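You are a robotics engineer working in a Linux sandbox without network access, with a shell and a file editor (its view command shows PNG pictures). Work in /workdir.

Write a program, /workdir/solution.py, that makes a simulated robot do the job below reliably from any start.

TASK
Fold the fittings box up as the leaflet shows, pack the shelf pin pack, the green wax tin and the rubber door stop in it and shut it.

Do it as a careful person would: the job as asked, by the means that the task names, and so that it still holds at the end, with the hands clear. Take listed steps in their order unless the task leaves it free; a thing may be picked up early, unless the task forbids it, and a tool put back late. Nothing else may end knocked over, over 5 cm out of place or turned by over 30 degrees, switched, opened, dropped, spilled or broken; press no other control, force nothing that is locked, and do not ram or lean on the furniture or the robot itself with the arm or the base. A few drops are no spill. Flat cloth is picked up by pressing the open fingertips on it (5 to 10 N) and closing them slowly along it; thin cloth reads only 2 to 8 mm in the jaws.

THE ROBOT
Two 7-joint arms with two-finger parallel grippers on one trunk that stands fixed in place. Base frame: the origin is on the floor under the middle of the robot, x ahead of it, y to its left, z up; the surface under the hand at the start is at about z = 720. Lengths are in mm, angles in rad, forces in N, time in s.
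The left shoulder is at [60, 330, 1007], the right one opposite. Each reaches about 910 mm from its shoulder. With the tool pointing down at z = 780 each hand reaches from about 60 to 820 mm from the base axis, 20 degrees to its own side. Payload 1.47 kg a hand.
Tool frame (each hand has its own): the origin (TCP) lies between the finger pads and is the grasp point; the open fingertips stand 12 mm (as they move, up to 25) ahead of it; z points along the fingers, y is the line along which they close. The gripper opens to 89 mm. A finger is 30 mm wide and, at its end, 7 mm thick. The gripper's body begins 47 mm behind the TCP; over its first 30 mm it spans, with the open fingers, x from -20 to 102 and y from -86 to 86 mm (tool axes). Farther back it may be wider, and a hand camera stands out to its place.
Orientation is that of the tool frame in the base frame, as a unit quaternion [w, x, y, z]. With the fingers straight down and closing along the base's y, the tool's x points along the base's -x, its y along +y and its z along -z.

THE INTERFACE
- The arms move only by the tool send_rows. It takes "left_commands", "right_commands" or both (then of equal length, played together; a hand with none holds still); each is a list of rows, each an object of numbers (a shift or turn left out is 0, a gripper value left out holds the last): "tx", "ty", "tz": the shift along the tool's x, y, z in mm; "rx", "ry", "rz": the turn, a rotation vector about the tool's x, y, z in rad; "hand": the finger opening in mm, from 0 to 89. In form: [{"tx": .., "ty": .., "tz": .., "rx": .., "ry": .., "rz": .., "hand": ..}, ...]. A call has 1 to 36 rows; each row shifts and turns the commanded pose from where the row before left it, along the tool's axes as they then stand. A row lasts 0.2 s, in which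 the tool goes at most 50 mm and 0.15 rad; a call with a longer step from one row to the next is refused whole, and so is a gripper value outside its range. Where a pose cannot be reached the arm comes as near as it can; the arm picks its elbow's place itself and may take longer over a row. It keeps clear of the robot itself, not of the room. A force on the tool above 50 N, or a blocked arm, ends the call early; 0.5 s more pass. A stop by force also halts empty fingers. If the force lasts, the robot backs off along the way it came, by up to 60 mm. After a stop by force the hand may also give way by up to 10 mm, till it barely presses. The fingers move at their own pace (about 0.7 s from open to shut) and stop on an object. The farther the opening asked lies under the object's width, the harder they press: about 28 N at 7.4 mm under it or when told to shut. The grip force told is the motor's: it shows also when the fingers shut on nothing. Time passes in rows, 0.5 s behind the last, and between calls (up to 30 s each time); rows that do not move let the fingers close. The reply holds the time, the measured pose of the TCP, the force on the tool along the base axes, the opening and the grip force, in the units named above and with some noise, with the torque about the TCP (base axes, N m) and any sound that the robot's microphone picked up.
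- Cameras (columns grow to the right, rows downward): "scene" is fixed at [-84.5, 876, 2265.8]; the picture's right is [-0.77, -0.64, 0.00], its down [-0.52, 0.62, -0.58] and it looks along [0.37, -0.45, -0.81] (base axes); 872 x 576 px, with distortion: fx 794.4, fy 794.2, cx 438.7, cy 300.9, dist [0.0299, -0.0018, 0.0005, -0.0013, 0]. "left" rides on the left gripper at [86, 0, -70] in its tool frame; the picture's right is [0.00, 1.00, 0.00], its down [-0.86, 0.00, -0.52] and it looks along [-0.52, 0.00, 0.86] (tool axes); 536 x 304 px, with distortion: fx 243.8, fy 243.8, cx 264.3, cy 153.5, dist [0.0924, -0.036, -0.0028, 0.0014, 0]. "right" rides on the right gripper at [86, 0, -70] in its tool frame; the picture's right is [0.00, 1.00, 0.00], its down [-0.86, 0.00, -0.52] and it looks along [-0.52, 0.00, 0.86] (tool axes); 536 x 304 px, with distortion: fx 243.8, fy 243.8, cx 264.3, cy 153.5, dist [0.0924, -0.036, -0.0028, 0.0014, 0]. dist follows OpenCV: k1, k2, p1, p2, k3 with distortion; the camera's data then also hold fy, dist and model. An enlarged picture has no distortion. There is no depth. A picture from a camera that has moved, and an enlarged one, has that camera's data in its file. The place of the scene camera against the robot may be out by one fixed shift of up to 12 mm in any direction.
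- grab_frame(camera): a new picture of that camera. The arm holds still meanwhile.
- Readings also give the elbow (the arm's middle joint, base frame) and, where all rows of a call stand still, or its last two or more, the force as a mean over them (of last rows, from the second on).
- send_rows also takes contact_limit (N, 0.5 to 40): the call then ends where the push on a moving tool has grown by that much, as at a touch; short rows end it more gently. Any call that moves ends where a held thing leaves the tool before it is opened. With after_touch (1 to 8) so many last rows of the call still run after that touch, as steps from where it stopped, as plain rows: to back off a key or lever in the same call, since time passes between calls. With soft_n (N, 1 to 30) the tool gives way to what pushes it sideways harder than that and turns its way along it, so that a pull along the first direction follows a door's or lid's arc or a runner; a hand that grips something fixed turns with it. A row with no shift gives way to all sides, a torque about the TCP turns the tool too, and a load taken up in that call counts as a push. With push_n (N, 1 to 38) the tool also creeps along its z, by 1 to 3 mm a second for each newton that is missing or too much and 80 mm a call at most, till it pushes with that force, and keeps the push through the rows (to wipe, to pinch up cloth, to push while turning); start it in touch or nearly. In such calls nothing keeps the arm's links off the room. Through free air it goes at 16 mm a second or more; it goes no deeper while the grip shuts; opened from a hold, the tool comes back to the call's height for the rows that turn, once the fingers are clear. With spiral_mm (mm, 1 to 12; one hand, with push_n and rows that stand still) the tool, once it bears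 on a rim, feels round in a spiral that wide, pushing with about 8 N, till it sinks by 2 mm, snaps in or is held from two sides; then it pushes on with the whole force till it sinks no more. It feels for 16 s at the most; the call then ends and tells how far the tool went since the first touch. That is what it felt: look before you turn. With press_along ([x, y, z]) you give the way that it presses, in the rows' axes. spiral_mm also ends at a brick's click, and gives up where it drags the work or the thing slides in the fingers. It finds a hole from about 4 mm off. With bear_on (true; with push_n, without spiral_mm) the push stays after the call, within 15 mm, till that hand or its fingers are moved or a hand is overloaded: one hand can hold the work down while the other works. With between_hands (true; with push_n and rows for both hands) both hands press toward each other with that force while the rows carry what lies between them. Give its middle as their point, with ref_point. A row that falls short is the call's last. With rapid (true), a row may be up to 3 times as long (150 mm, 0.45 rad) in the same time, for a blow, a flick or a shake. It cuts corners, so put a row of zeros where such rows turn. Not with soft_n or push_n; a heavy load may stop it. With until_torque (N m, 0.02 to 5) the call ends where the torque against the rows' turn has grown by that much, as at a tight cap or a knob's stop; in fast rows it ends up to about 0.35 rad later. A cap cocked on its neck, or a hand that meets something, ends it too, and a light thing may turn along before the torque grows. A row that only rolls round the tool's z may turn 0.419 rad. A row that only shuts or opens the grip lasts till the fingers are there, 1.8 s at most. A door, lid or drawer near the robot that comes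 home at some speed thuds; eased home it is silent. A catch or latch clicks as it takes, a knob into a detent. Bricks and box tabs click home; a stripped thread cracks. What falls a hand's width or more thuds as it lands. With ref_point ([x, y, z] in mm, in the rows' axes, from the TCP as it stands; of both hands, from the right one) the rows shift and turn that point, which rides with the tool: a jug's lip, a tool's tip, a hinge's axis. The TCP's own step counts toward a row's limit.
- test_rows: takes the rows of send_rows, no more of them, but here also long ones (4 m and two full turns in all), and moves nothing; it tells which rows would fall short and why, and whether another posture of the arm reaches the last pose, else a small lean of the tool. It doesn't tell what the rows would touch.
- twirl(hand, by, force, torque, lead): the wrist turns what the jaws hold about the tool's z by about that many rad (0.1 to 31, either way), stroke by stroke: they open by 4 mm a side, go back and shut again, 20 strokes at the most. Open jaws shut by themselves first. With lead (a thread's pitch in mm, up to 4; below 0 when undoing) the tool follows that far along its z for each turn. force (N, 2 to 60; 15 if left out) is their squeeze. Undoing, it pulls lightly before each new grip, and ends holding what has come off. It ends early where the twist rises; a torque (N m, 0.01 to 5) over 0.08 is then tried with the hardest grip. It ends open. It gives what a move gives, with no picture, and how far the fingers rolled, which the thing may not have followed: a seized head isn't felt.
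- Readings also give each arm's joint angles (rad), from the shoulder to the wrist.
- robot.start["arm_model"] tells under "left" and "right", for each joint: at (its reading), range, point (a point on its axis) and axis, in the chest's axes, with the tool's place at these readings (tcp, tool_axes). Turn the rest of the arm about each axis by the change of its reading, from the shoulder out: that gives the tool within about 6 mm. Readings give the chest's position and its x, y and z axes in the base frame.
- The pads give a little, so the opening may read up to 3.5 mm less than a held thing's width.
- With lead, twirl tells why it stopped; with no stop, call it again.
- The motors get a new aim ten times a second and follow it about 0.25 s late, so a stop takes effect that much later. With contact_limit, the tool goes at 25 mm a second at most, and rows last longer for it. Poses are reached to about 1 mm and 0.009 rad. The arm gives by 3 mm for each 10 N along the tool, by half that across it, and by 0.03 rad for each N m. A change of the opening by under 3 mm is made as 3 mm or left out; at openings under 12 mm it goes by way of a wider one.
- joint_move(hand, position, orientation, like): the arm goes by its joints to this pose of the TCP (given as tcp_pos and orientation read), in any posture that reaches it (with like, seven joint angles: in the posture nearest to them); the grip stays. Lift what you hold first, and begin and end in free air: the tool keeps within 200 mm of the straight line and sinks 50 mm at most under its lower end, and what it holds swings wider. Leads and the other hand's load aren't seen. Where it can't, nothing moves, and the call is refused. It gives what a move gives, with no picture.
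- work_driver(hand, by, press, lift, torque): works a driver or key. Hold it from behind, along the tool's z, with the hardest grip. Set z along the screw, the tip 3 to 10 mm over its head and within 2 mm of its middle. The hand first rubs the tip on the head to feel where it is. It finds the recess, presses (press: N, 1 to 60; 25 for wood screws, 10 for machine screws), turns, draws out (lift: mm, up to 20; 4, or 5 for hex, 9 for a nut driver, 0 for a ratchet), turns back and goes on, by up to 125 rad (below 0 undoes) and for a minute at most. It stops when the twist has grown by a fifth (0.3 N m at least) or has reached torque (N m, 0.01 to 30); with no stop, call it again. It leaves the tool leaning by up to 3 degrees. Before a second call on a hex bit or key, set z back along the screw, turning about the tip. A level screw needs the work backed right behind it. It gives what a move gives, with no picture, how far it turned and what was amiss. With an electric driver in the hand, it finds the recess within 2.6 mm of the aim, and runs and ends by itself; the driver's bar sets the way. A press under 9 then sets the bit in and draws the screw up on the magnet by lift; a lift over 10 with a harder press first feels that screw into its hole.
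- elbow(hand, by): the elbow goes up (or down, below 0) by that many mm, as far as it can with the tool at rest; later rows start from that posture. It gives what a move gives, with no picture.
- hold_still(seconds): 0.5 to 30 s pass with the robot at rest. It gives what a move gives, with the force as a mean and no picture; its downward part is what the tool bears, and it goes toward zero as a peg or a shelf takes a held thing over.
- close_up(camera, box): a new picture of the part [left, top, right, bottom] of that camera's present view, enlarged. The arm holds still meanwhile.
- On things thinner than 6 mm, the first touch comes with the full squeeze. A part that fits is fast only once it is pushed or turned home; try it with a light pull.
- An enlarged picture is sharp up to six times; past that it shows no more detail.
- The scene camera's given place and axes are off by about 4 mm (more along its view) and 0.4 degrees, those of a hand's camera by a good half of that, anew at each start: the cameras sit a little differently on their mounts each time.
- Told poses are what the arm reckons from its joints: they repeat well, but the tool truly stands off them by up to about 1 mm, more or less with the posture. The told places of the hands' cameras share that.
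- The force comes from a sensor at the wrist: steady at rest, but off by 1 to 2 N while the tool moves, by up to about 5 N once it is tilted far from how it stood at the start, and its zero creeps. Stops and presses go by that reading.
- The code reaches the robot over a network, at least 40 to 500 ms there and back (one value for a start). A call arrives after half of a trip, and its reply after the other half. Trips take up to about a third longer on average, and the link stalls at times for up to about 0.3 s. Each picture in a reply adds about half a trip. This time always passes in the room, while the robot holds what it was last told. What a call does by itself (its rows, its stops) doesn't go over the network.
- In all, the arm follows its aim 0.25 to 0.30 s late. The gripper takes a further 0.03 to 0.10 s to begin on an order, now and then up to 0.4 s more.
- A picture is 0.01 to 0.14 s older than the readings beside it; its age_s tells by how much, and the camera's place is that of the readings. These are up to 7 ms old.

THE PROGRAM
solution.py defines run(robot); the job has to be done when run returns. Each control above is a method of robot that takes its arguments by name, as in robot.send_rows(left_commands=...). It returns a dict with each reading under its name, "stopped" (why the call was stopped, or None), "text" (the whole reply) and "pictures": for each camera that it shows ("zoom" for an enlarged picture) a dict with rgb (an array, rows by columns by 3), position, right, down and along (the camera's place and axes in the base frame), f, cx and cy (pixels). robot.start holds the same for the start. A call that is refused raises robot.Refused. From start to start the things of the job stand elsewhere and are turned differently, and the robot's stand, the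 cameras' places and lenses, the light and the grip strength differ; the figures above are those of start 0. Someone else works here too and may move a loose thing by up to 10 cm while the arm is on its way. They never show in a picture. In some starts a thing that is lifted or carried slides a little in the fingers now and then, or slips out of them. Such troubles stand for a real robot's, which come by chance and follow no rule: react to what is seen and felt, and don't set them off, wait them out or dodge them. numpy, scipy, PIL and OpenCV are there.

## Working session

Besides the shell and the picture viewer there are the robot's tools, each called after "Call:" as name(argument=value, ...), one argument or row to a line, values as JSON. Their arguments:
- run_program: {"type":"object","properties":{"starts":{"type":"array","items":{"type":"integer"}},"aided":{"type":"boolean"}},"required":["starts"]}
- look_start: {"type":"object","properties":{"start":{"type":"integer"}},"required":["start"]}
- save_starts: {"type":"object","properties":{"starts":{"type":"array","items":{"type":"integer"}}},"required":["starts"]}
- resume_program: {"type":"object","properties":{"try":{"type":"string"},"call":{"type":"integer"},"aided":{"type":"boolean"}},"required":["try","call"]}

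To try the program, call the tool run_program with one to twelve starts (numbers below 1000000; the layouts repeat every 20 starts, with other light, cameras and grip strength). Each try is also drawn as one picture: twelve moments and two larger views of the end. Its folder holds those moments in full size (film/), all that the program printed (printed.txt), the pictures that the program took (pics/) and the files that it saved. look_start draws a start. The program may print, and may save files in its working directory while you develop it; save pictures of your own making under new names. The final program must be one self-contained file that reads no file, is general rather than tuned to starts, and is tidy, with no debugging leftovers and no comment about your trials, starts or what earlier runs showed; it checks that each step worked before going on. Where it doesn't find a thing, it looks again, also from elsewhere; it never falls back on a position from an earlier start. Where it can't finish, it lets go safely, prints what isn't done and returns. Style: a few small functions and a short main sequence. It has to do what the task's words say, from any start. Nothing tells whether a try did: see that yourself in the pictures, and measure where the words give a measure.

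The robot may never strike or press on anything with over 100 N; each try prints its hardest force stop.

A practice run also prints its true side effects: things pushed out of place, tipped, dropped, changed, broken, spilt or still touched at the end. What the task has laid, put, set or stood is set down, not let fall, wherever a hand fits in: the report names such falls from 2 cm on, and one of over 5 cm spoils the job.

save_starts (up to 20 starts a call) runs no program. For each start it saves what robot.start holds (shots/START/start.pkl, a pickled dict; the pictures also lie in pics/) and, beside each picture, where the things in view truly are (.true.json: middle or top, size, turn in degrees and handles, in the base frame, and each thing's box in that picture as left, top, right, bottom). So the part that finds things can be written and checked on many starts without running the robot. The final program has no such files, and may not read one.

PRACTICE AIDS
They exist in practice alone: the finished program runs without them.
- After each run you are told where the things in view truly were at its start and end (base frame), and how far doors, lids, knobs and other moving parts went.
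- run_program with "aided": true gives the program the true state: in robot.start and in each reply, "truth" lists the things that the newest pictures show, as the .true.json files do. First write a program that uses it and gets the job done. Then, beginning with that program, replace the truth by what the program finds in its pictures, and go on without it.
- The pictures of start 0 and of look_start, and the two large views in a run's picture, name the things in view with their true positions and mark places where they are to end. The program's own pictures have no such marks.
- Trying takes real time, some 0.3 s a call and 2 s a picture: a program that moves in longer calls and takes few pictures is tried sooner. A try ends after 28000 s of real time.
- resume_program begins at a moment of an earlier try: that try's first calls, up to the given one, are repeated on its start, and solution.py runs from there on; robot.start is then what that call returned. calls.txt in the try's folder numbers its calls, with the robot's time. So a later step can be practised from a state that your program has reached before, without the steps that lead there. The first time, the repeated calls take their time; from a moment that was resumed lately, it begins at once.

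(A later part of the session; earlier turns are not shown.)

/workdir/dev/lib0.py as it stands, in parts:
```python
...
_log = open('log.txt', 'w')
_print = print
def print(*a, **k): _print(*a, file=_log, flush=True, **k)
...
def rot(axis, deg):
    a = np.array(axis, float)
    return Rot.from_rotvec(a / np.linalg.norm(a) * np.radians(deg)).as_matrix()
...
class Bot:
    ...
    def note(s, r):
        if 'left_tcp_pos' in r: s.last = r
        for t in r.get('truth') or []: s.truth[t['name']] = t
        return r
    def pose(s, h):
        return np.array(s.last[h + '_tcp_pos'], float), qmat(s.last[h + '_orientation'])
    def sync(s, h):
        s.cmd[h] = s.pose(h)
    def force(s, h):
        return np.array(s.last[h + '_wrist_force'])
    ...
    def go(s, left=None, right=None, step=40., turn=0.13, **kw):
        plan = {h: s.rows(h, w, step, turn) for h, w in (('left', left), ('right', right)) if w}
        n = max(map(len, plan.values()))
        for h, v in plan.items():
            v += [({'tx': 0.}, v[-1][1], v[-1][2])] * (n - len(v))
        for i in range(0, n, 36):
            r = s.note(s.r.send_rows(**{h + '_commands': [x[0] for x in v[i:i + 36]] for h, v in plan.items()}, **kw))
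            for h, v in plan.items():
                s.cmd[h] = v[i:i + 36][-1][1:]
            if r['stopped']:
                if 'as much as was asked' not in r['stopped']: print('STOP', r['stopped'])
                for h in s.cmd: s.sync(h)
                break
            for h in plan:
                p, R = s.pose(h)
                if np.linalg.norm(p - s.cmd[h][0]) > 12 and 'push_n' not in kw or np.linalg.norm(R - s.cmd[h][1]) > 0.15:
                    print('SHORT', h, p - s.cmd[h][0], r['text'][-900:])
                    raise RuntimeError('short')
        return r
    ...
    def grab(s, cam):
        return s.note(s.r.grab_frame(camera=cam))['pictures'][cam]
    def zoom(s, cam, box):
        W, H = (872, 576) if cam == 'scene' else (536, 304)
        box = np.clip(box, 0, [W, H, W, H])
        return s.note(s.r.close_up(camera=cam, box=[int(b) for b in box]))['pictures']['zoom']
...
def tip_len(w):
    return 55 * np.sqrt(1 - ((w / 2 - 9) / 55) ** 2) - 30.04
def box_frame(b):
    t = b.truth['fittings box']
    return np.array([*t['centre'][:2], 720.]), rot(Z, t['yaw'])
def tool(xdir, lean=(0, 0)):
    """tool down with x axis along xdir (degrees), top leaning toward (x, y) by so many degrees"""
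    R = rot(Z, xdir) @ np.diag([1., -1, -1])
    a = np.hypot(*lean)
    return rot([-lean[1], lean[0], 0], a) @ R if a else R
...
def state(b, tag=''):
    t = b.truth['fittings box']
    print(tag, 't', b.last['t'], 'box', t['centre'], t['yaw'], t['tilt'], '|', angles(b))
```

```bash
cd /workdir; cat >> dev/lib0.py <<'EOF'
class Fr:
    def __init__(s, b, O=None, yaw=None):
        s.b = b
        if O is None: s.O, s.B = box_frame(b)
        else: s.O, s.B = np.array([O[0], O[1], 720.]), rot(Z, yaw)
    def at(s, p, R, w=0, off=(0, 0, 0)):
        return (s.O + s.B @ np.array(p, float) - (s.B @ R) @ (np.array(off) + [0, 0, tip_len(w)]), s.B @ R, w)
    def F(s, h): return s.B.T @ s.b.force(h)
    def P(s, h, w=0, off=(0, 0, 0)):
        p, R = s.b.pose(h)
        return s.B.T @ (p + R @ (np.array(off) + [0, 0, tip_len(w)]) - s.O)
def drag(b, h, f0, f1, p, R, n=8):
    b.go(**{h: [f0.at([*p, 60], R, 80), f0.at([*p, 10], R, 80)]})
    b.go(**{h: [f0.at([*p, -3], R, 80)]}, contact_limit=2, step=2)
    z = f0.P(h, 80)[2]
    b.go(**{h: [f1.at([*p, z], R, 80)]}, push_n=n, step=10, turn=0.05)
    print('drag', f1.P(h, 80), f1.F(h))
    b.sync(h)
    b.go(**{h: [(b.pose(h)[0] + [0, 0, 60], None)]})
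    state(b)
EOF
cat > dev/e4.py <<'EOF'
def run(robot):
    b = Bot(robot)
    b.zoom('scene', [270, 290, 660, 560])
    b.go(left=[([430, 250, 1000], None)])
    f0, f = Fr(b, [538, -134.7], -156.6), Fr(b, [480, -150], 180)
    drag(b, 'right', f0, f, [0, 50], tool(-45))
    b.zoom('scene', [230, 290, 660, 570])
    f = Fr(b)
    RL = tool(-70, (0, -10))
    RR = tool(0, (25, 0))
    off = (-15.5, 0, 0)
    b.go(right=[f.at([160, 0, 60], RR, 0, off)])
    b.go(left=[f.at([-10, -20, 100], RL), f.at([-10, -20, 15], RL)], right=[f.at([160, 0, 60], RR, 0, off), f.at([160, 0, -15], RR, 0, off)])
    b.go(left=[f.at([-10, -20, -3], RL)], contact_limit=3, step=2)
    b.go(left=[(None, None)] * 5, push_n=15, bear_on=True)
    state(b)
    f = Fr(b)
    for a in [-5, 0, 3, 6, 9, 12, 16, 20, 25, 30, 40, 50, 60, 70]:
        c, s = np.cos(np.radians(a)), np.sin(np.radians(a))
        b.go(right=[f.at([101.5 + 45.5 * c + 1.5 * s, 0, 1.5 + 45.5 * s - 1.5 * c], RR, 0, (-15.5, 0, -12))], step=3)
        print(a, f.P('right', 0, (-15.5, 0, -12)), f.F('right'), f.F('left'), end=' '); state(b)
    b.zoom('scene', [230, 290, 660, 570])
    for a in [60, 50, 40, 30, 20]:
        c, s = np.cos(np.radians(a)), np.sin(np.radians(a))
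        b.go(right=[f.at([101.5 + 45.5 * c + 1.5 * s, 0, 1.5 + 45.5 * s - 1.5 * c], RR, 0, (-15.5, 0, -12))], step=3)
        print(a, f.P('right', 0, (-15.5, 0, -12)), f.F('right'), f.F('left'), end=' '); state(b)
    b.go(right=[f.at([165, 0, 20], RR, 0, off)]); state(b)
    b.note(robot.hold_still(seconds=5)); state(b)
    b.note(robot.hold_still(seconds=20)); state(b)
EOF
cat dev/lib0.py dev/e4.py > solution.py
```

```text
(no output)
```

Call:
run_program(
  starts=[1],
  aided=true,
)

```text
start 1: the program ran to its end; ended at 72 s after 34 calls; force stops 0; side effects: fb box is still touched; picture: runs/012_start1/film.png
truly, at the start (base frame, mm): fittings box middle [538.0, -135.0, 722.0], turned -157.0 degrees; shelf pin pack middle [634.0, 244.0, 733.0], turned 9.0 degrees; fittings box inside top [539.0, -136.0, 723.0], turned -157.0 degrees; green wax tin middle [458.0, 93.0, 732.0], turned -17.0 degrees; rubber door stop middle [559.0, 119.0, 735.0], turned -4.0 degrees; fittings box right side middle [424.0, -184.0, 722.0], turned to -0.0 degrees (shut 90.0, open 0.0); fittings box inner wall middle [478.0, 3.0, 722.0], turned to 0.0 degrees (shut 90.0, open 0.0); watch cushion middle [433.0, 370.0, 737.0], turned -90.0 degrees; fittings box right front ear middle [384.0, -91.0, 722.0], turned to -0.0 degrees (shut 90.0, open 0.0); fittings box right back ear middle [464.0, -275.0, 722.0], turned to 0.0 degrees (shut 90.0, open 0.0); watch cushion middle [513.0, 370.0, 737.0], turned -90.0 degrees; fittings box wall top middle [488.0, -20.0, 722.0], turned to 0.0 degrees (shut 90.0, open 0.0); fittings box front wall middle [498.0, -44.0, 722.0], turned to -0.0 degrees (shut 90.0, open 0.0); fittings box back wall middle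 [577.0, -226.0, 722.0], turned to -0.1 degrees (shut 90.0, open 0.0); watch cushion middle [593.0, 370.0, 737.0], turned -90.0 degrees; fittings box left front ear middle [611.0, 8.0, 722.0], turned to -0.0 degrees (shut 90.0, open 0.0)
truly, at the end (base frame, mm): fittings box middle [498.0, -147.0, 721.0], turned -160.0 degrees; shelf pin pack middle [634.0, 244.0, 733.0], turned 9.0 degrees; fittings box inside top [499.0, -148.0, 723.0], turned -160.0 degrees; green wax tin middle [458.0, 93.0, 732.0], turned -17.0 degrees; rubber door stop middle [559.0, 119.0, 735.0], turned -4.0 degrees; fittings box right side middle [385.0, -189.0, 734.0], turned to 32.1 degrees (shut 90.0, open 0.0); fittings box front wall middle [463.0, -54.0, 722.0], turned to 0.0 degrees (shut 90.0, open 0.0); fittings box wall top middle [454.0, -29.0, 722.0], turned to -0.0 degrees (shut 90.0, open 0.0); fittings box left side middle [614.0, -104.0, 722.0], turned to 0.0 degrees (shut 90.0, open 0.0); fittings box right back ear middle [419.0, -281.0, 733.0], turned to 0.0 degrees (shut 90.0, open 0.0); fittings box right front ear middle [350.0, -93.0, 733.0], turned to 0.0 degrees (shut 90.0, open 0.0); fittings box back wall middle [533.0, -240.0, 721.0], turned to 0.0 degrees (shut 90.0, open 0.0); fittings box inner wall middle [446.0, -6.0, 722.0], turned to -0.0 degrees (shut 90.0, open 0.0); fittings box left front ear middle [579.0, -8.0, 722.0], turned to 0.0 degrees (shut 90.0, open 0.0); fittings box left back ear middle [649.0, -196.0, 722.0], turned to 0.0 degrees (shut 90.0, open 0.0); fittings box right lid wing middle [459.0, -370.0, 722.0], turned to 0.0 degrees (shut 90.0, open 0.0)
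truly, parts that move: fittings box right side turns from 90 (shut) to 0 (open) degrees: -0 at the start, -0 to 66.6 on the way, 32.1 at the end; fittings box inner wall turns from 90 (shut) to 0 (open) degrees: 0 at the start, 0 to 0 on the way, -0 at the end; fittings box right front ear turns from 90 (shut) to 0 (open) degrees: -0 at the start, -0 to -0 on the way, 0 at the end; fittings box right back ear turns from 90 (shut) to 0 (open) degrees: 0 at the start, 0 to 0 on the way, 0 at the end; fittings box wall top turns from 90 (shut) to 0 (open) degrees: 0 at the start, 0 to 0 on the way, -0 at the end; fittings box front wall turns from 90 (shut) to 0 (open) degrees: -0 at the start, -0 to -0 on the way, 0 at the end; fittings box back wall turns from 90 (shut) to 0 (open) degrees: -0.1 at the start, -0.1 to -0 on the way, 0 at the end; fittings box left front ear turns from 90 (shut) to 0 (open) degrees: -0 at the start, -0 to -0 on the way, 0 at the end
```

```bash
cd /workdir; cat $(ls -d runs/* | tail -1)/log.txt
```

```text
drag [-3.7 48.4  2.9] [-2.8 -0.9  7.2]
STOP stopped in row 2 (right hand): the held thing left the tool; the commanded pose is now the measured one
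 t 10.2 box [494.0, -144.0, 722.0] -160.0 0 | 
 t 21.4 box [495.0, -146.0, 721.0] -160.0 0 | 
-5 [148.6  -0.7  -4.1] [2.9 0.1 0.6] [ 0.8 -5.  14.2]  t 23.3 box [495.0, -146.0, 721.0] -160.0 0 | 
0 [148.6  -0.5  -0.7] [ 2.2 -1.  -0.6] [ 0.9 -4.9 14.3]  t 24.4 box [495.0, -146.0, 721.0] -160.0 0 | 
3 [148.6  -0.6   2.2] [ 3.1 -0.4  0.5] [ 0.9 -4.7 13.8]  t 25.3 box [496.0, -146.0, 721.0] -160.0 0 | right_side=2.3
6 [148.3  -0.4   3.6] [ 4.1 -0.  -1.4] [ 0.9 -4.5 14.2]  t 26.2 box [496.0, -146.0, 721.0] -160.0 0 | right_side=3.9
9 [148.5  -0.5   6. ] [ 4.   0.4 -2.1] [ 0.6 -4.7 13.9]  t 27.1 box [496.0, -146.0, 721.0] -160.0 0 | right_side=6.4
12 [148.5  -0.5   8.2] [ 3.7  0.2 -2.3] [ 0.6 -4.4 13.9]  t 27.9 box [496.0, -146.0, 721.0] -160.0 0 | right_side=8.7
16 [147.2   0.4  12. ] [ 4.9  2.  -2.5] [-0.1 -3.9 14.8]  t 29.0 box [497.0, -146.0, 721.0] -160.0 0 | right_side=11.9
20 [146.7   0.7  14.3] [ 4.6  1.7 -3.1] [-0.4 -3.7 14.9]  t 30.1 box [497.0, -147.0, 721.0] -160.0 0 | right_side=14.8
25 [145.6   0.8  18.3] [ 4.5  2.  -3.1] [-0.4 -4.  15.3]  t 31.2 box [497.0, -147.0, 721.0] -160.0 0 | right_side=20.2
30 [143.8   0.5  22.2] [ 4.4  1.5 -2.4] [-0.7 -3.9 15.2]  t 32.3 box [498.0, -146.0, 721.0] -160.0 0 | right_side=25.1
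40 [140.3   0.5  28.4] [ 7.1  2.3 -0.4] [-1.  -3.3 14.7]  t 33.6 box [498.0, -146.0, 721.0] -160.0 0 | right_side=34.1
50 [134.6   0.3  34.8] [6.5 1.2 0.7] [-1.1 -3.3 14.5]  t 34.9 box [498.0, -146.0, 721.0] -160.0 0 | right_side=45.3
60 [127.6   0.1  39.9] [5.2 1.  0.7] [-1.1 -3.2 14.5]  t 36.2 box [498.0, -146.0, 721.0] -160.0 0 | right_side=56.8
70 [120.9   0.1  43. ] [ 3.8  0.8 -3.1] [-1.  -3.4 14.7]  t 37.5 box [498.0, -147.0, 721.0] -160.0 0 | right_side=66.6
60 [126.4  -0.6  40.4] [ 1.9  1.2 -0.8] [-1.3 -3.2 14.5]  t 39.0 box [498.0, -147.0, 721.0] -160.0 0 | right_side=58.7
50 [132.6   0.1  35.8] [ 1.3  0.4 -0.5] [-1.1 -3.1 14.6]  t 40.3 box [498.0, -147.0, 721.0] -160.0 0 | right_side=48.8
40 [137.9   0.2  29.8] [1.1 0.4 0.1] [-1.4 -2.8 14.3]  t 41.6 box [498.0, -147.0, 721.0] -160.0 0 | right_side=38.5
30 [142.2  -0.1  23.1] [0.3 0.2 0.7] [-1.2 -2.9 14.4]  t 42.9 box [498.0, -147.0, 721.0] -160.0 0 | right_side=32.2
20 [145.8  -0.8  16.2] [0.4 0.1 0.8] [-1.2 -2.8 14.3]  t 44.2 box [498.0, -147.0, 721.0] -160.0 0 | right_side=32.2
 t 45.1 box [498.0, -147.0, 721.0] -160.0 0 | right_side=32.2
 t 50.8 box [498.0, -147.0, 721.0] -160.0 0 | right_side=32.2
 t 71.4 box [498.0, -147.0, 721.0] -160.0 0 | right_side=32.1
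```

```bash
cd /workdir; tail -4 runs/012_start1/calls.txt; cat > dev/e5.py <<'EOF'
def run(robot):
    b = Bot(robot)
    b.zoom('scene', [230, 290, 660, 570])
    f = Fr(b, [498, -146.7], -160)
    RR = tool(0, (25, 0))
    off = (-15.5, 0, 0)
    def arc(a, r=36):
        c, s = np.cos(np.radians(a)), np.sin(np.radians(a))
        return f.at([101.5 + r * c + 1.5 * s, 0, 1.5 + r * s - 1.5 * c], RR, 0, off)
    b.go(left=[(None, None)] * 5, push_n=18, bear_on=True)
    for top in [90, 110, 130, 150]:
        b.go(right=[arc(a) for a in range(30, top + 1, 10)], step=7)
        print(top, f.P('right', 0, off), f.F('right'), f.F('left'), end=' '); state(b)
        b.go(right=[arc(a) for a in range(top, 29, -10)], step=7)
        state(b)
    b.zoom('scene', [230, 290, 660, 570])
EOF
cat dev/lib0.py dev/e5.py > solution.py
```

```text
31 44.2 s send_rows
32 45.1 s send_rows
33 50.8 s hold_still
34 71.4 s hold_still
```

Call:
resume_program(
  try="012_start1",
  call=33,
  aided=true,
)

```text
start 1: the program ran to its end; ended at 76 s after 11 calls; force stops 0; side effects: fb box is still touched; picture: runs/013_start1/film.png
truly, at the start (base frame, mm): fittings box middle [538.0, -135.0, 722.0], turned -157.0 degrees; shelf pin pack middle [634.0, 244.0, 733.0], turned 9.0 degrees; fittings box inside top [539.0, -136.0, 723.0], turned -157.0 degrees; green wax tin middle [458.0, 93.0, 732.0], turned -17.0 degrees; rubber door stop middle [559.0, 119.0, 735.0], turned -4.0 degrees; fittings box right side middle [424.0, -184.0, 722.0], turned to -0.0 degrees (shut 90.0, open 0.0); fittings box inner wall middle [478.0, 3.0, 722.0], turned to 0.0 degrees (shut 90.0, open 0.0); watch cushion middle [433.0, 370.0, 737.0], turned -90.0 degrees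; fittings box right front ear middle [384.0, -91.0, 722.0], turned to -0.0 degrees (shut 90.0, open 0.0); fittings box right back ear middle [464.0, -275.0, 722.0], turned to 0.0 degrees (shut 90.0, open 0.0); watch cushion middle [513.0, 370.0, 737.0], turned -90.0 degrees; fittings box wall top middle [488.0, -20.0, 722.0], turned to 0.0 degrees (shut 90.0, open 0.0); fittings box front wall middle [498.0, -44.0, 722.0], turned to -0.0 degrees (shut 90.0, open 0.0); fittings box back wall middle [577.0, -226.0, 722.0], turned to -0.1 degrees (shut 90.0, open 0.0); watch cushion middle [593.0, 370.0, 737.0], turned -90.0 degrees; fittings box left front ear middle [611.0, 8.0, 722.0], turned to -0.0 degrees (shut 90.0, open 0.0)
truly, at the end (base frame, mm): fittings box middle [499.0, -147.0, 721.0], turned -159.0 degrees; shelf pin pack middle [634.0, 244.0, 733.0], turned 9.0 degrees; fittings box inside top [499.0, -149.0, 723.0], turned -159.0 degrees; green wax tin middle [458.0, 93.0, 732.0], turned -17.0 degrees; rubber door stop middle [559.0, 119.0, 735.0], turned -4.0 degrees; fittings box right side middle [398.0, -185.0, 743.0], turned to 73.8 degrees (shut 90.0, open 0.0); fittings box front wall middle [464.0, -54.0, 722.0], turned to 0.0 degrees (shut 90.0, open 0.0); fittings box wall top middle [455.0, -30.0, 722.0], turned to -0.0 degrees (shut 90.0, open 0.0); fittings box right back ear middle [431.0, -278.0, 742.0], turned to -5.7 degrees (shut 90.0, open 0.0); fittings box right front ear middle [360.0, -91.0, 742.0], turned to -5.7 degrees (shut 90.0, open 0.0); fittings box left side middle [615.0, -103.0, 722.0], turned to 0.0 degrees (shut 90.0, open 0.0); fittings box back wall middle [534.0, -240.0, 721.0], turned to 0.0 degrees (shut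 90.0, open 0.0); fittings box inner wall middle [446.0, -6.0, 722.0], turned to -0.0 degrees (shut 90.0, open 0.0); fittings box left front ear middle [579.0, -8.0, 722.0], turned to 0.0 degrees (shut 90.0, open 0.0); fittings box left back ear middle [650.0, -196.0, 722.0], turned to 0.0 degrees (shut 90.0, open 0.0); fittings box right lid wing middle [461.0, -371.0, 722.0], turned to 0.0 degrees (shut 90.0, open 0.0)
truly, parts that move: fittings box right side turns from 90 (shut) to 0 (open) degrees: -0 at the start, -0 to 142.5 on the way, 73.8 at the end; fittings box inner wall turns from 90 (shut) to 0 (open) degrees: 0 at the start, 0 to 0 on the way, -0 at the end; fittings box right front ear turns from 90 (shut) to 0 (open) degrees: -0 at the start, -14.6 to -0 on the way, -5.7 at the end; fittings box right back ear turns from 90 (shut) to 0 (open) degrees: 0 at the start, -14.6 to 0 on the way, -5.7 at the end; fittings box wall top turns from 90 (shut) to 0 (open) degrees: 0 at the start, 0 to 0 on the way, -0 at the end; fittings box front wall turns from 90 (shut) to 0 (open) degrees: -0 at the start, -0 to -0 on the way, 0 at the end; fittings box back wall turns from 90 (shut) to 0 (open) degrees: -0.1 at the start, -0.1 to -0 on the way, 0 at the end; fittings box left front ear turns from 90 (shut) to 0 (open) degrees: -0 at the start, -0 to -0 on the way, 0 at the end
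```

```bash
cd /workdir; ls runs; cat $(ls -d runs/* | tail -1)/log.txt
```

```text
002_start1
003_start1
004_start1
005_start1
006_start1
007_start1
008_start1
009_start1
010_start1
011_start1
012_start1
013_start1
90 [105.3  -0.4  36.6] [ 4.4  0.6 -0.9] [-1.  -3.1 17.2]  t 55.6 box [499.0, -147.0, 721.0] -159.0 0 | right_side=88.9
 t 57.7 box [499.0, -147.0, 721.0] -159.0 0 | right_side=43.8
110 [92.4 -1.  35. ] [4.3 0.1 0.5] [-1.1 -3.  17.3]  t 60.2 box [499.0, -147.0, 721.0] -159.0 0 | right_side=109.6
 t 62.7 box [499.0, -147.0, 721.0] -159.0 0 | right_side=55.0
130 [81.4 -0.9 30.3] [4.3 0.  1.2] [-1.  -2.8 16.9]  t 65.6 box [499.0, -147.0, 721.0] -159.0 0 | right_side=128.4
 t 68.5 box [499.0, -147.0, 721.0] -159.0 0 | right_side=65.4
150 [74.3 -1.  23.8] [10.3  1.8 10.9] [-1.3 -2.4 16.6]  t 71.8 box [499.0, -147.0, 721.0] -159.0 0 | right_side=142.5 right_back_ear=-14.6 right_front_ear=-14.6
 t 75.2 box [499.0, -147.0, 721.0] -159.0 0 | right_side=73.8 right_back_ear=-5.7 right_front_ear=-5.7
```

```bash
cd /workdir; python3 - <<'EOF'
s=open('dev/lib0.py').read()
s=s.replace("""            if r['stopped']:
""","""            _rec.write(json.dumps({'kw': list(kw), 'stop': r['stopped'], **{h: {'cmd': [s.cmd[h][0].tolist(), s.cmd[h][1].tolist()], 'p': r[h + '_tcp_pos'], 'o': r[h + '_orientation'], 'q': r[h + '_joint angles'], 'F': r[h + '_wrist_force'], 'M': r[h + '_moment']} for h in plan}}) + '\\n'); _rec.flush()
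            if r['stopped']:
""").replace("_print = print","_rec = open('rec.txt', 'w')\n_print = print").replace("> 12 and 'push_n'","> 25 and 'push_n'")
open('dev/lib0.py','w').write(s)
EOF
cat > dev/e6.py <<'EOF'
def run(robot):
    b = Bot(robot)
    b.zoom('scene', [270, 290, 660, 560])
    b.go(left=[([430, 250, 1000], None)])
    f = Fr(b, [538, -134.7], -156.6)
    h = 'right'
    sh = f.B.T @ (np.array([60, -330, 0]) - [430, -180, 0]); sh /= np.linalg.norm(sh)
    def pose(beta, w, d, press, z=3):
        R = tool(-90, (-beta, 0))
        return f.at(np.array([101.5 - d - 7, 0, z - press]) + sh * press * 0.5, R, w, (0, w / 2 + 7, 0))
    def rep(tag):
        w = b.last['right_opening']
        print(tag, 'w', w, 'grip', b.last['right_grasp_force'], 'in', f.P(h, w, (0, w / 2, 0)), 'out', f.P(h, w, (0, -w / 2, 0)), 'F', f.F(h), 'M', f.B.T @ b.last['right_moment'] * 10, end=''); state(b)
    b.go(right=[pose(-2.5, 72, 20, 0, 60)])
    b.go(right=[pose(-2.5, 72, 20, 0, 8)]); rep('above')
    for pr in (0, 3, 6):
        b.go(right=[pose(-2.5, 72, 20, pr)], step=3); rep(pr)
    b.go(right=[pose(-2.5, 66, 17, 6)] * 3); rep('close')
    b.go(right=[pose(-2.5, 60, 12, 6)] * 3); rep('close')
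    for beta, w, d in [(1, 60, 12), (4, 57, 10), (8, 57, 10), (12, 54, 8), (16, 54, 8), (20, 50, 6), (25, 47, 4), (30, 44, 3)]:
        b.go(right=[pose(beta, w, d, 6)], turn=0.03); rep(beta)
    b.zoom('scene', [270, 290, 660, 560])
    b.grab('right')
EOF
cat dev/lib0.py dev/e6.py > solution.py
```

```text
(no output)
```

Call:
run_program(
  starts=[1],
  aided=true,
)

```text
start 1: the program ran to its end; ended at 24 s after 19 calls; force stops 0; side effects: fb box is still touched; picture: runs/014_start1/film.png
truly, at the start (base frame, mm): fittings box middle [538.0, -135.0, 722.0], turned -157.0 degrees; shelf pin pack middle [634.0, 244.0, 733.0], turned 9.0 degrees; fittings box inside top [539.0, -136.0, 723.0], turned -157.0 degrees; green wax tin middle [458.0, 93.0, 732.0], turned -17.0 degrees; rubber door stop middle [559.0, 119.0, 735.0], turned -4.0 degrees; fittings box right side middle [424.0, -184.0, 722.0], turned to -0.0 degrees (shut 90.0, open 0.0); fittings box inner wall middle [478.0, 3.0, 722.0], turned to 0.0 degrees (shut 90.0, open 0.0); watch cushion middle [433.0, 370.0, 737.0], turned -90.0 degrees; fittings box right front ear middle [384.0, -91.0, 722.0], turned to -0.0 degrees (shut 90.0, open 0.0); fittings box right back ear middle [464.0, -275.0, 722.0], turned to 0.0 degrees (shut 90.0, open 0.0); watch cushion middle [513.0, 370.0, 737.0], turned -90.0 degrees; fittings box wall top middle [488.0, -20.0, 722.0], turned to 0.0 degrees (shut 90.0, open 0.0); fittings box front wall middle [498.0, -44.0, 722.0], turned to -0.0 degrees (shut 90.0, open 0.0); fittings box back wall middle [577.0, -226.0, 722.0], turned to -0.1 degrees (shut 90.0, open 0.0); watch cushion middle [593.0, 370.0, 737.0], turned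 -90.0 degrees; fittings box left front ear middle [611.0, 8.0, 722.0], turned to -0.0 degrees (shut 90.0, open 0.0)
truly, at the end (base frame, mm): fittings box middle [529.0, -138.0, 721.0], turned -156.0 degrees; shelf pin pack middle [634.0, 244.0, 733.0], turned 9.0 degrees; fittings box inside top [530.0, -139.0, 723.0], turned -156.0 degrees; green wax tin middle [458.0, 93.0, 732.0], turned -17.0 degrees; rubber door stop middle [559.0, 119.0, 735.0], turned -4.0 degrees; fittings box right side middle [416.0, -187.0, 722.0], turned to 0.5 degrees (shut 90.0, open 0.0); fittings box right back ear middle [455.0, -278.0, 722.0], turned to 0.0 degrees (shut 90.0, open 0.0); fittings box right front ear middle [375.0, -94.0, 722.0], turned to 0.0 degrees (shut 90.0, open 0.0); fittings box back wall middle [569.0, -229.0, 721.0], turned to 0.0 degrees (shut 90.0, open 0.0); fittings box front wall middle [490.0, -47.0, 722.0], turned to 0.0 degrees (shut 90.0, open 0.0); fittings box wall top middle [479.0, -23.0, 722.0], turned to 0.0 degrees (shut 90.0, open 0.0); fittings box inner wall middle [469.0, 0.0, 722.0], turned to 0.0 degrees (shut 90.0, open 0.0); fittings box right lid wing middle [503.0, -363.0, 722.0], turned to 0.0 degrees (shut 90.0, open 0.0); fittings box lid middle [607.0, -315.0, 721.0], turned to -0.0 degrees (shut 90.0, open 0.0); fittings box left side middle [643.0, -88.0, 722.0], turned to 0.0 degrees (shut 90.0, open 0.0); fittings box left back ear middle [682.0, -178.0, 722.0], turned to 0.0 degrees (shut 90.0, open 0.0)
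truly, parts that move: fittings box right side turns from 90 (shut) to 0 (open) degrees: -0 at the start, -0 to 0.5 on the way, 0.5 at the end; fittings box inner wall turns from 90 (shut) to 0 (open) degrees: 0 at the start, 0 to 0 on the way, 0 at the end; fittings box right front ear turns from 90 (shut) to 0 (open) degrees: -0 at the start, -0 to -0 on the way, 0 at the end; fittings box right back ear turns from 90 (shut) to 0 (open) degrees: 0 at the start, 0 to 0 on the way, 0 at the end; fittings box wall top turns from 90 (shut) to 0 (open) degrees: 0 at the start, 0 to 0 on the way, 0 at the end; fittings box front wall turns from 90 (shut) to 0 (open) degrees: -0 at the start, -0 to -0 on the way, 0 at the end; fittings box back wall turns from 90 (shut) to 0 (open) degrees: -0.1 at the start, -0.1 to -0 on the way, 0 at the end; fittings box left front ear turns from 90 (shut) to 0 (open) degrees: -0 at the start, -0 to -0 on the way, -0 at the end
```

```bash
cd /workdir; cat $(ls -d runs/* | tail -1)/log.txt
```

```text
above w 72.1 grip 0.1 in [81.7  0.4  7. ] out [153.7   0.5   3.9] F [ 0.6  0.1 -0.2] M [0.1 0.7 0. ] t 5.1 box [538.0, -135.0, 722.0] -157.0 0 | 
0 w 72.4 grip 1.2 in [81.  -0.   3.9] out [153.3   0.3   1. ] F [0.7 0.4 5.1] M [-0.6 -1.8  0.4] t 6.2 box [538.0, -135.0, 722.0] -157.0 0 | 
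3 w 73.5 grip 4.5 in [80.7  0.   3.8] out [154.1   0.4   0.8] F [ 1.5  0.5 10.9] M [-0.8 -2.5  0.4] t 7.3 box [538.0, -135.0, 721.0] -157.0 0 | 
6 w 75.2 grip 8.7 in [80.6 -0.   3.7] out [155.8   0.3   0.4] F [ 3.1  0.1 19. ] M [ 0.1 -2.5  2.9] t 9.0 box [538.0, -135.0, 721.0] -157.0 0 | 
close w 68.2 grip 8.0 in [84.7  0.2  3.5] out [152.8   0.3   1. ] F [ 4.4 -0.2 20.3] M [ 0.4 -4.7 -0.2] t 10.2 box [535.0, -136.0, 721.0] -156.0 0 | 
close w 63.3 grip 6.8 in [88.8  0.2  3.5] out [152.    0.2   0.4] F [ 4.   0.1 18.7] M [-0.2 -4.3 -0.3] t 11.7 box [535.0, -136.0, 721.0] -157.0 0 | 
STOP stopped in row 1 (right hand): the held thing left the tool; the commanded pose is now the measured one
1 w 59.8 grip 0.3 in [89.8  0.2  3.6] out [149.5   0.3   1.4] F [ 1.3 -0.2  3. ] M [ 0.1  0.7 -0.2] t 12.9 box [536.0, -136.0, 721.0] -157.0 0 | 
STOP stopped in row 4 (right hand): the held thing left the tool; the commanded pose is now the measured one
4 w 58.1 grip 0.1 in [89.3  0.1  2.3] out [147.3  -0.    5.4] F [0.6 0.5 2.4] M [-0.5  0.6  0.1] t 15.3 box [538.0, -135.0, 721.0] -157.0 0 | 
8 w 58.4 grip 1.9 in [89.8  0.4  1.8] out [147.7   0.1   9.1] F [-2.5 -0.1  6.5] M [0.3 2.  0.1] t 16.6 box [538.0, -135.0, 721.0] -157.0 0 | 
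12 w 54.9 grip 2.0 in [91.6  0.   1.4] out [145.4  -0.   12.3] F [-3.2  0.3  5.6] M [ 0.1  1.2 -0.1] t 17.9 box [536.0, -136.0, 721.0] -157.0 0 | 
16 w 54.9 grip 1.5 in [92.9 -0.2  0.7] out [145.8  -0.2  15.6] F [-2.2 -0.5  4.4] M [ 0.1  1.2 -0.2] t 19.1 box [534.0, -136.0, 721.0] -157.0 0 | 
20 w 50.4 grip 0.5 in [96.3 -0.1  0.2] out [143.7  -0.   17.4] F [-2.1 -0.1  3.4] M [ 0.2 -0.5 -0.3] t 20.4 box [532.0, -137.0, 721.0] -156.0 0 | 
25 w 47.2 grip 0.7 in [98.8  0.   0.3] out [141.6   0.1  20.1] F [-1.4  0.1  2.7] M [ 0.5 -0.1  0.2] t 21.7 box [530.0, -137.0, 721.0] -156.0 0 | 
30 w 45.1 grip 0.1 in [100.   -0.3   0.1] out [138.9  -0.4  22.9] F [-0.9 -0.4  2.9] M [0.4 0.1 0.1] t 23.0 box [529.0, -138.0, 721.0] -156.0 0 | 
```

```bash
cd /workdir && ls -la . dev runs view | head -120 && cat dev/lib0.py
```

```text
.:
total 40
drwxr-xr-x  8 agent agent 4096 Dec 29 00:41 .
drwxr-xr-x 22 root  root  4096 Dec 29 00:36 ..
drwxr-xr-x  2 agent agent 4096 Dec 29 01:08 dev
drwxr-xr-x  2 agent agent 4096 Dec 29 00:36 pics
drwxr-xr-x 15 agent agent 4096 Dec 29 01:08 runs
drwxr-xr-x 22 agent agent 4096 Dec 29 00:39 shots
-rw-r--r--  1 agent agent 7370 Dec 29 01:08 solution.py
drwxr-xr-x  3 agent agent 4096 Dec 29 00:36 start0
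drwxr-xr-x  2 agent agent 4096 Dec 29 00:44 view

dev:
total 48
drwxr-xr-x 2 agent agent 4096 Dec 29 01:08 .
drwxr-xr-x 8 agent agent 4096 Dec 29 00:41 ..
-rw-r--r-- 1 agent agent 1049 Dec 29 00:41 e1.py
-rw-r--r-- 1 agent agent 1196 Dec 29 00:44 e2.py
-rw-r--r-- 1 agent agent 2217 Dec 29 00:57 e3.py
-rw-r--r-- 1 agent agent 1566 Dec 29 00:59 e4.py
-rw-r--r-- 1 agent agent  705 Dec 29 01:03 e5.py
-rw-r--r-- 1 agent agent 1250 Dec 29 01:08 e6.py
-rw-r--r-- 1 agent agent 1588 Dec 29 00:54 kin.py
-rw-r--r-- 1 agent agent 6120 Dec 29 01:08 lib0.py
-rw-r--r-- 1 agent agent  939 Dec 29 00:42 vis.py

runs:
total 60
drwxr-xr-x 15 agent agent 4096 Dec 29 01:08 .
drwxr-xr-x  8 agent agent 4096 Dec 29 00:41 ..
drwxr-xr-x  4 agent agent 4096 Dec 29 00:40 002_start1
drwxr-xr-x  4 agent agent 4096 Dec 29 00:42 003_start1
drwxr-xr-x  4 agent agent 4096 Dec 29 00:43 004_start1
drwxr-xr-x  4 agent agent 4096 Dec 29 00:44 005_start1
drwxr-xr-x  4 agent agent 4096 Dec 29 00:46 006_start1
drwxr-xr-x  4 agent agent 4096 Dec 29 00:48 007_start1
drwxr-xr-x  4 agent agent 4096 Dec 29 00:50 008_start1
drwxr-xr-x  4 agent agent 4096 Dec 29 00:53 009_start1
drwxr-xr-x  4 agent agent 4096 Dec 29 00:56 010_start1
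drwxr-xr-x  4 agent agent 4096 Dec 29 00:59 011_start1
drwxr-xr-x  4 agent agent 4096 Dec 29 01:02 012_start1
drwxr-xr-x  4 agent agent 4096 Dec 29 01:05 013_start1
drwxr-xr-x  4 agent agent 4096 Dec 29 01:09 014_start1

view:
total 20448
drwxr-xr-x 2 agent agent    4096 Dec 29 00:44 .
drwxr-xr-x 8 agent agent    4096 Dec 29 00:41 ..
-rw-r--r-- 1 agent agent  935514 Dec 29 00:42 blank.png
-rw-r--r-- 1 agent agent 1553158 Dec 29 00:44 g1.png
-rw-r--r-- 1 agent agent 1469390 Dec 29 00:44 g2.png
-rw-r--r-- 1 agent agent 2946690 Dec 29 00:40 scenes0.png
-rw-r--r-- 1 agent agent 2773747 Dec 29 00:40 scenes1.png
-rw-r--r-- 1 agent agent 2690670 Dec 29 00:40 scenes2.png
-rw-r--r-- 1 agent agent 2861253 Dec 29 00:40 scenes3.png
-rw-r--r-- 1 agent agent 2681370 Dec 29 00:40 scenes4.png
-rw-r--r-- 1 agent agent 2998513 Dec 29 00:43 tops.png
import numpy as np, json, cv2
from scipy.spatial.transform import Rotation as Rot
from PIL import Image
_log = open('log.txt', 'w')
_rec = open('rec.txt', 'w')
_print = print
def print(*a, **k): _print(*a, file=_log, flush=True, **k)
np.set_printoptions(precision=1, suppress=True, linewidth=200)

def qmat(q):
    return Rot.from_quat([q[1], q[2], q[3], q[0]]).as_matrix()
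def mquat(R):
    x, y, z, w = Rot.from_matrix(R).as_quat()
    return [float(w), float(x), float(y), float(z)]
def rot(axis, deg):
    a = np.array(axis, float)
    return Rot.from_rotvec(a / np.linalg.norm(a) * np.radians(deg)).as_matrix()
X, Y, Z = np.eye(3)
DOWN = np.diag([-1., 1., -1.])

class Bot:
    def __init__(s, robot):
        s.r = robot
        s.last = robot.start
        s.cmd = {}
        s.truth = {}
        s.note(robot.start)
        for h in ('left', 'right'): s.sync(h)
    def note(s, r):
        if 'left_tcp_pos' in r: s.last = r
        for t in r.get('truth') or []: s.truth[t['name']] = t
        return r
    def pose(s, h):
        return np.array(s.last[h + '_tcp_pos'], float), qmat(s.last[h + '_orientation'])
    def sync(s, h):
        s.cmd[h] = s.pose(h)
    def force(s, h):
        return np.array(s.last[h + '_wrist_force'])
    def rows(s, h, way, step=40., turn=0.13):
        p, R = s.cmd[h]
        out = []
        for w in way:
            p1 = p if w[0] is None else np.array(w[0], float)
            R1 = R if w[1] is None else w[1]
            g = w[2] if len(w) > 2 else None
            rv = Rot.from_matrix(R.T @ R1).as_rotvec()
            n = max(1, int(np.ceil(max(np.linalg.norm(p1 - p) / step, np.linalg.norm(rv) / turn) - 1e-6)))
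            d = (p1 - p) / n
            dR = Rot.from_rotvec(rv / n).as_matrix()
            for i in range(n):
                t = R.T @ d
                row = dict(zip(('tx', 'ty', 'tz', 'rx', 'ry', 'rz'), map(float, [*t, *(rv / n)])))
                if g is not None: row['hand'] = float(g)
                p, R = p + d, R @ dR
                out.append((row, p, R))
        return out
    def go(s, left=None, right=None, step=40., turn=0.13, **kw):
        plan = {h: s.rows(h, w, step, turn) for h, w in (('left', left), ('right', right)) if w}
        n = max(map(len, plan.values()))
        for h, v in plan.items():
            v += [({'tx': 0.}, v[-1][1], v[-1][2])] * (n - len(v))
        for i in range(0, n, 36):
            r = s.note(s.r.send_rows(**{h + '_commands': [x[0] for x in v[i:i + 36]] for h, v in plan.items()}, **kw))
            for h, v in plan.items():
                s.cmd[h] = v[i:i + 36][-1][1:]
            _rec.write(json.dumps({'kw': list(kw), 'stop': r['stopped'], **{h: {'cmd': [s.cmd[h][0].tolist(), s.cmd[h][1].tolist()], 'p': r[h + '_tcp_pos'], 'o': r[h + '_orientation'], 'q': r[h + '_joint angles'], 'F': r[h + '_wrist_force'], 'M': r[h + '_moment']} for h in plan}}) + '\n'); _rec.flush()
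            if r['stopped']:
                if 'as much as was asked' not in r['stopped']: print('STOP', r['stopped'])
                for h in s.cmd: s.sync(h)
                break
            for h in plan:
                p, R = s.pose(h)
                if np.linalg.norm(p - s.cmd[h][0]) > 25 and 'push_n' not in kw or np.linalg.norm(R - s.cmd[h][1]) > 0.15:
                    print('SHORT', h, p - s.cmd[h][0], r['text'][-900:])
                    raise RuntimeError('short')
        return r
    def show(s, tag=''):
        for h in ('left', 'right'):
            p, R = s.pose(h)
            e = p - s.cmd[h][0]
            a = np.degrees(np.linalg.norm(Rot.from_matrix(R.T @ s.cmd[h][1]).as_rotvec()))
            print(tag, h[0], 't', s.last['t'], p, 'err', e, round(a, 1), 'F', s.force(h), 'M', s.last[h + '_moment'], 'open', s.last[h + '_opening'])
    def grab(s, cam):
        return s.note(s.r.grab_frame(camera=cam))['pictures'][cam]
    def zoom(s, cam, box):
        W, H = (872, 576) if cam == 'scene' else (536, 304)
        box = np.clip(box, 0, [W, H, W, H])
        return s.note(s.r.close_up(camera=cam, box=[int(b) for b in box]))['pictures']['zoom']
def look_pose(eye, along, right):
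    a = np.array(along, float); a /= np.linalg.norm(a)
    r = np.array(right, float); r -= a * (a @ r); r /= np.linalg.norm(r)
    C = np.c_[r, np.cross(a, r), a]
    Ct = np.c_[[0, 1, 0], [-0.8556, 0, -0.5177], [-0.5177, 0, 0.8556]]
    R = C @ Ct.T
    R = Rot.from_matrix(R).as_matrix()
    return np.array(eye, float) - R @ [86, 0, -70], R

def tip_len(w):
    return 55 * np.sqrt(1 - ((w / 2 - 9) / 55) ** 2) - 30.04
def box_frame(b):
    t = b.truth['fittings box']
    return np.array([*t['centre'][:2], 720.]), rot(Z, t['yaw'])
def tool(xdir, lean=(0, 0)):
    """tool down with x axis along xdir (degrees), top leaning toward (x, y) by so many degrees"""
    R = rot(Z, xdir) @ np.diag([1., -1, -1])
    a = np.hypot(*lean)
    return rot([-lean[1], lean[0], 0], a) @ R if a else R
def angles(b):
    return ' '.join(f"{k[13:].replace(' ', '_')}={t['now']}" for k, t in b.truth.items() if 'now' in t and 'fittings' in k and abs(t['now']) > 0.5)
def state(b, tag=''):
    t = b.truth['fittings box']
    print(tag, 't', b.last['t'], 'box', t['centre'], t['yaw'], t['tilt'], '|', angles(b))
class Fr:
    def __init__(s, b, O=None, yaw=None):
        s.b = b
        if O is None: s.O, s.B = box_frame(b)
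        else: s.O, s.B = np.array([O[0], O[1], 720.]), rot(Z, yaw)
    def at(s, p, R, w=0, off=(0, 0, 0)):
        return (s.O + s.B @ np.array(p, float) - (s.B @ R) @ (np.array(off) + [0, 0, tip_len(w)]), s.B @ R, w)
    def F(s, h): return s.B.T @ s.b.force(h)
    def P(s, h, w=0, off=(0, 0, 0)):
        p, R = s.b.pose(h)
        return s.B.T @ (p + R @ (np.array(off) + [0, 0, tip_len(w)]) - s.O)
def drag(b, h, f0, f1, p, R, n=8):
    b.go(**{h: [f0.at([*p, 60], R, 80), f0.at([*p, 10], R, 80)]})
    b.go(**{h: [f0.at([*p, -3], R, 80)]}, contact_limit=2, step=2)
    z = f0.P(h, 80)[2]
    b.go(**{h: [f1.at([*p, z], R, 80)]}, push_n=n, step=10, turn=0.05)
    print('drag', f1.P(h, 80), f1.F(h))
    b.sync(h)
    b.go(**{h: [(b.pose(h)[0] + [0, 0, 60], None)]})
    state(b)
```

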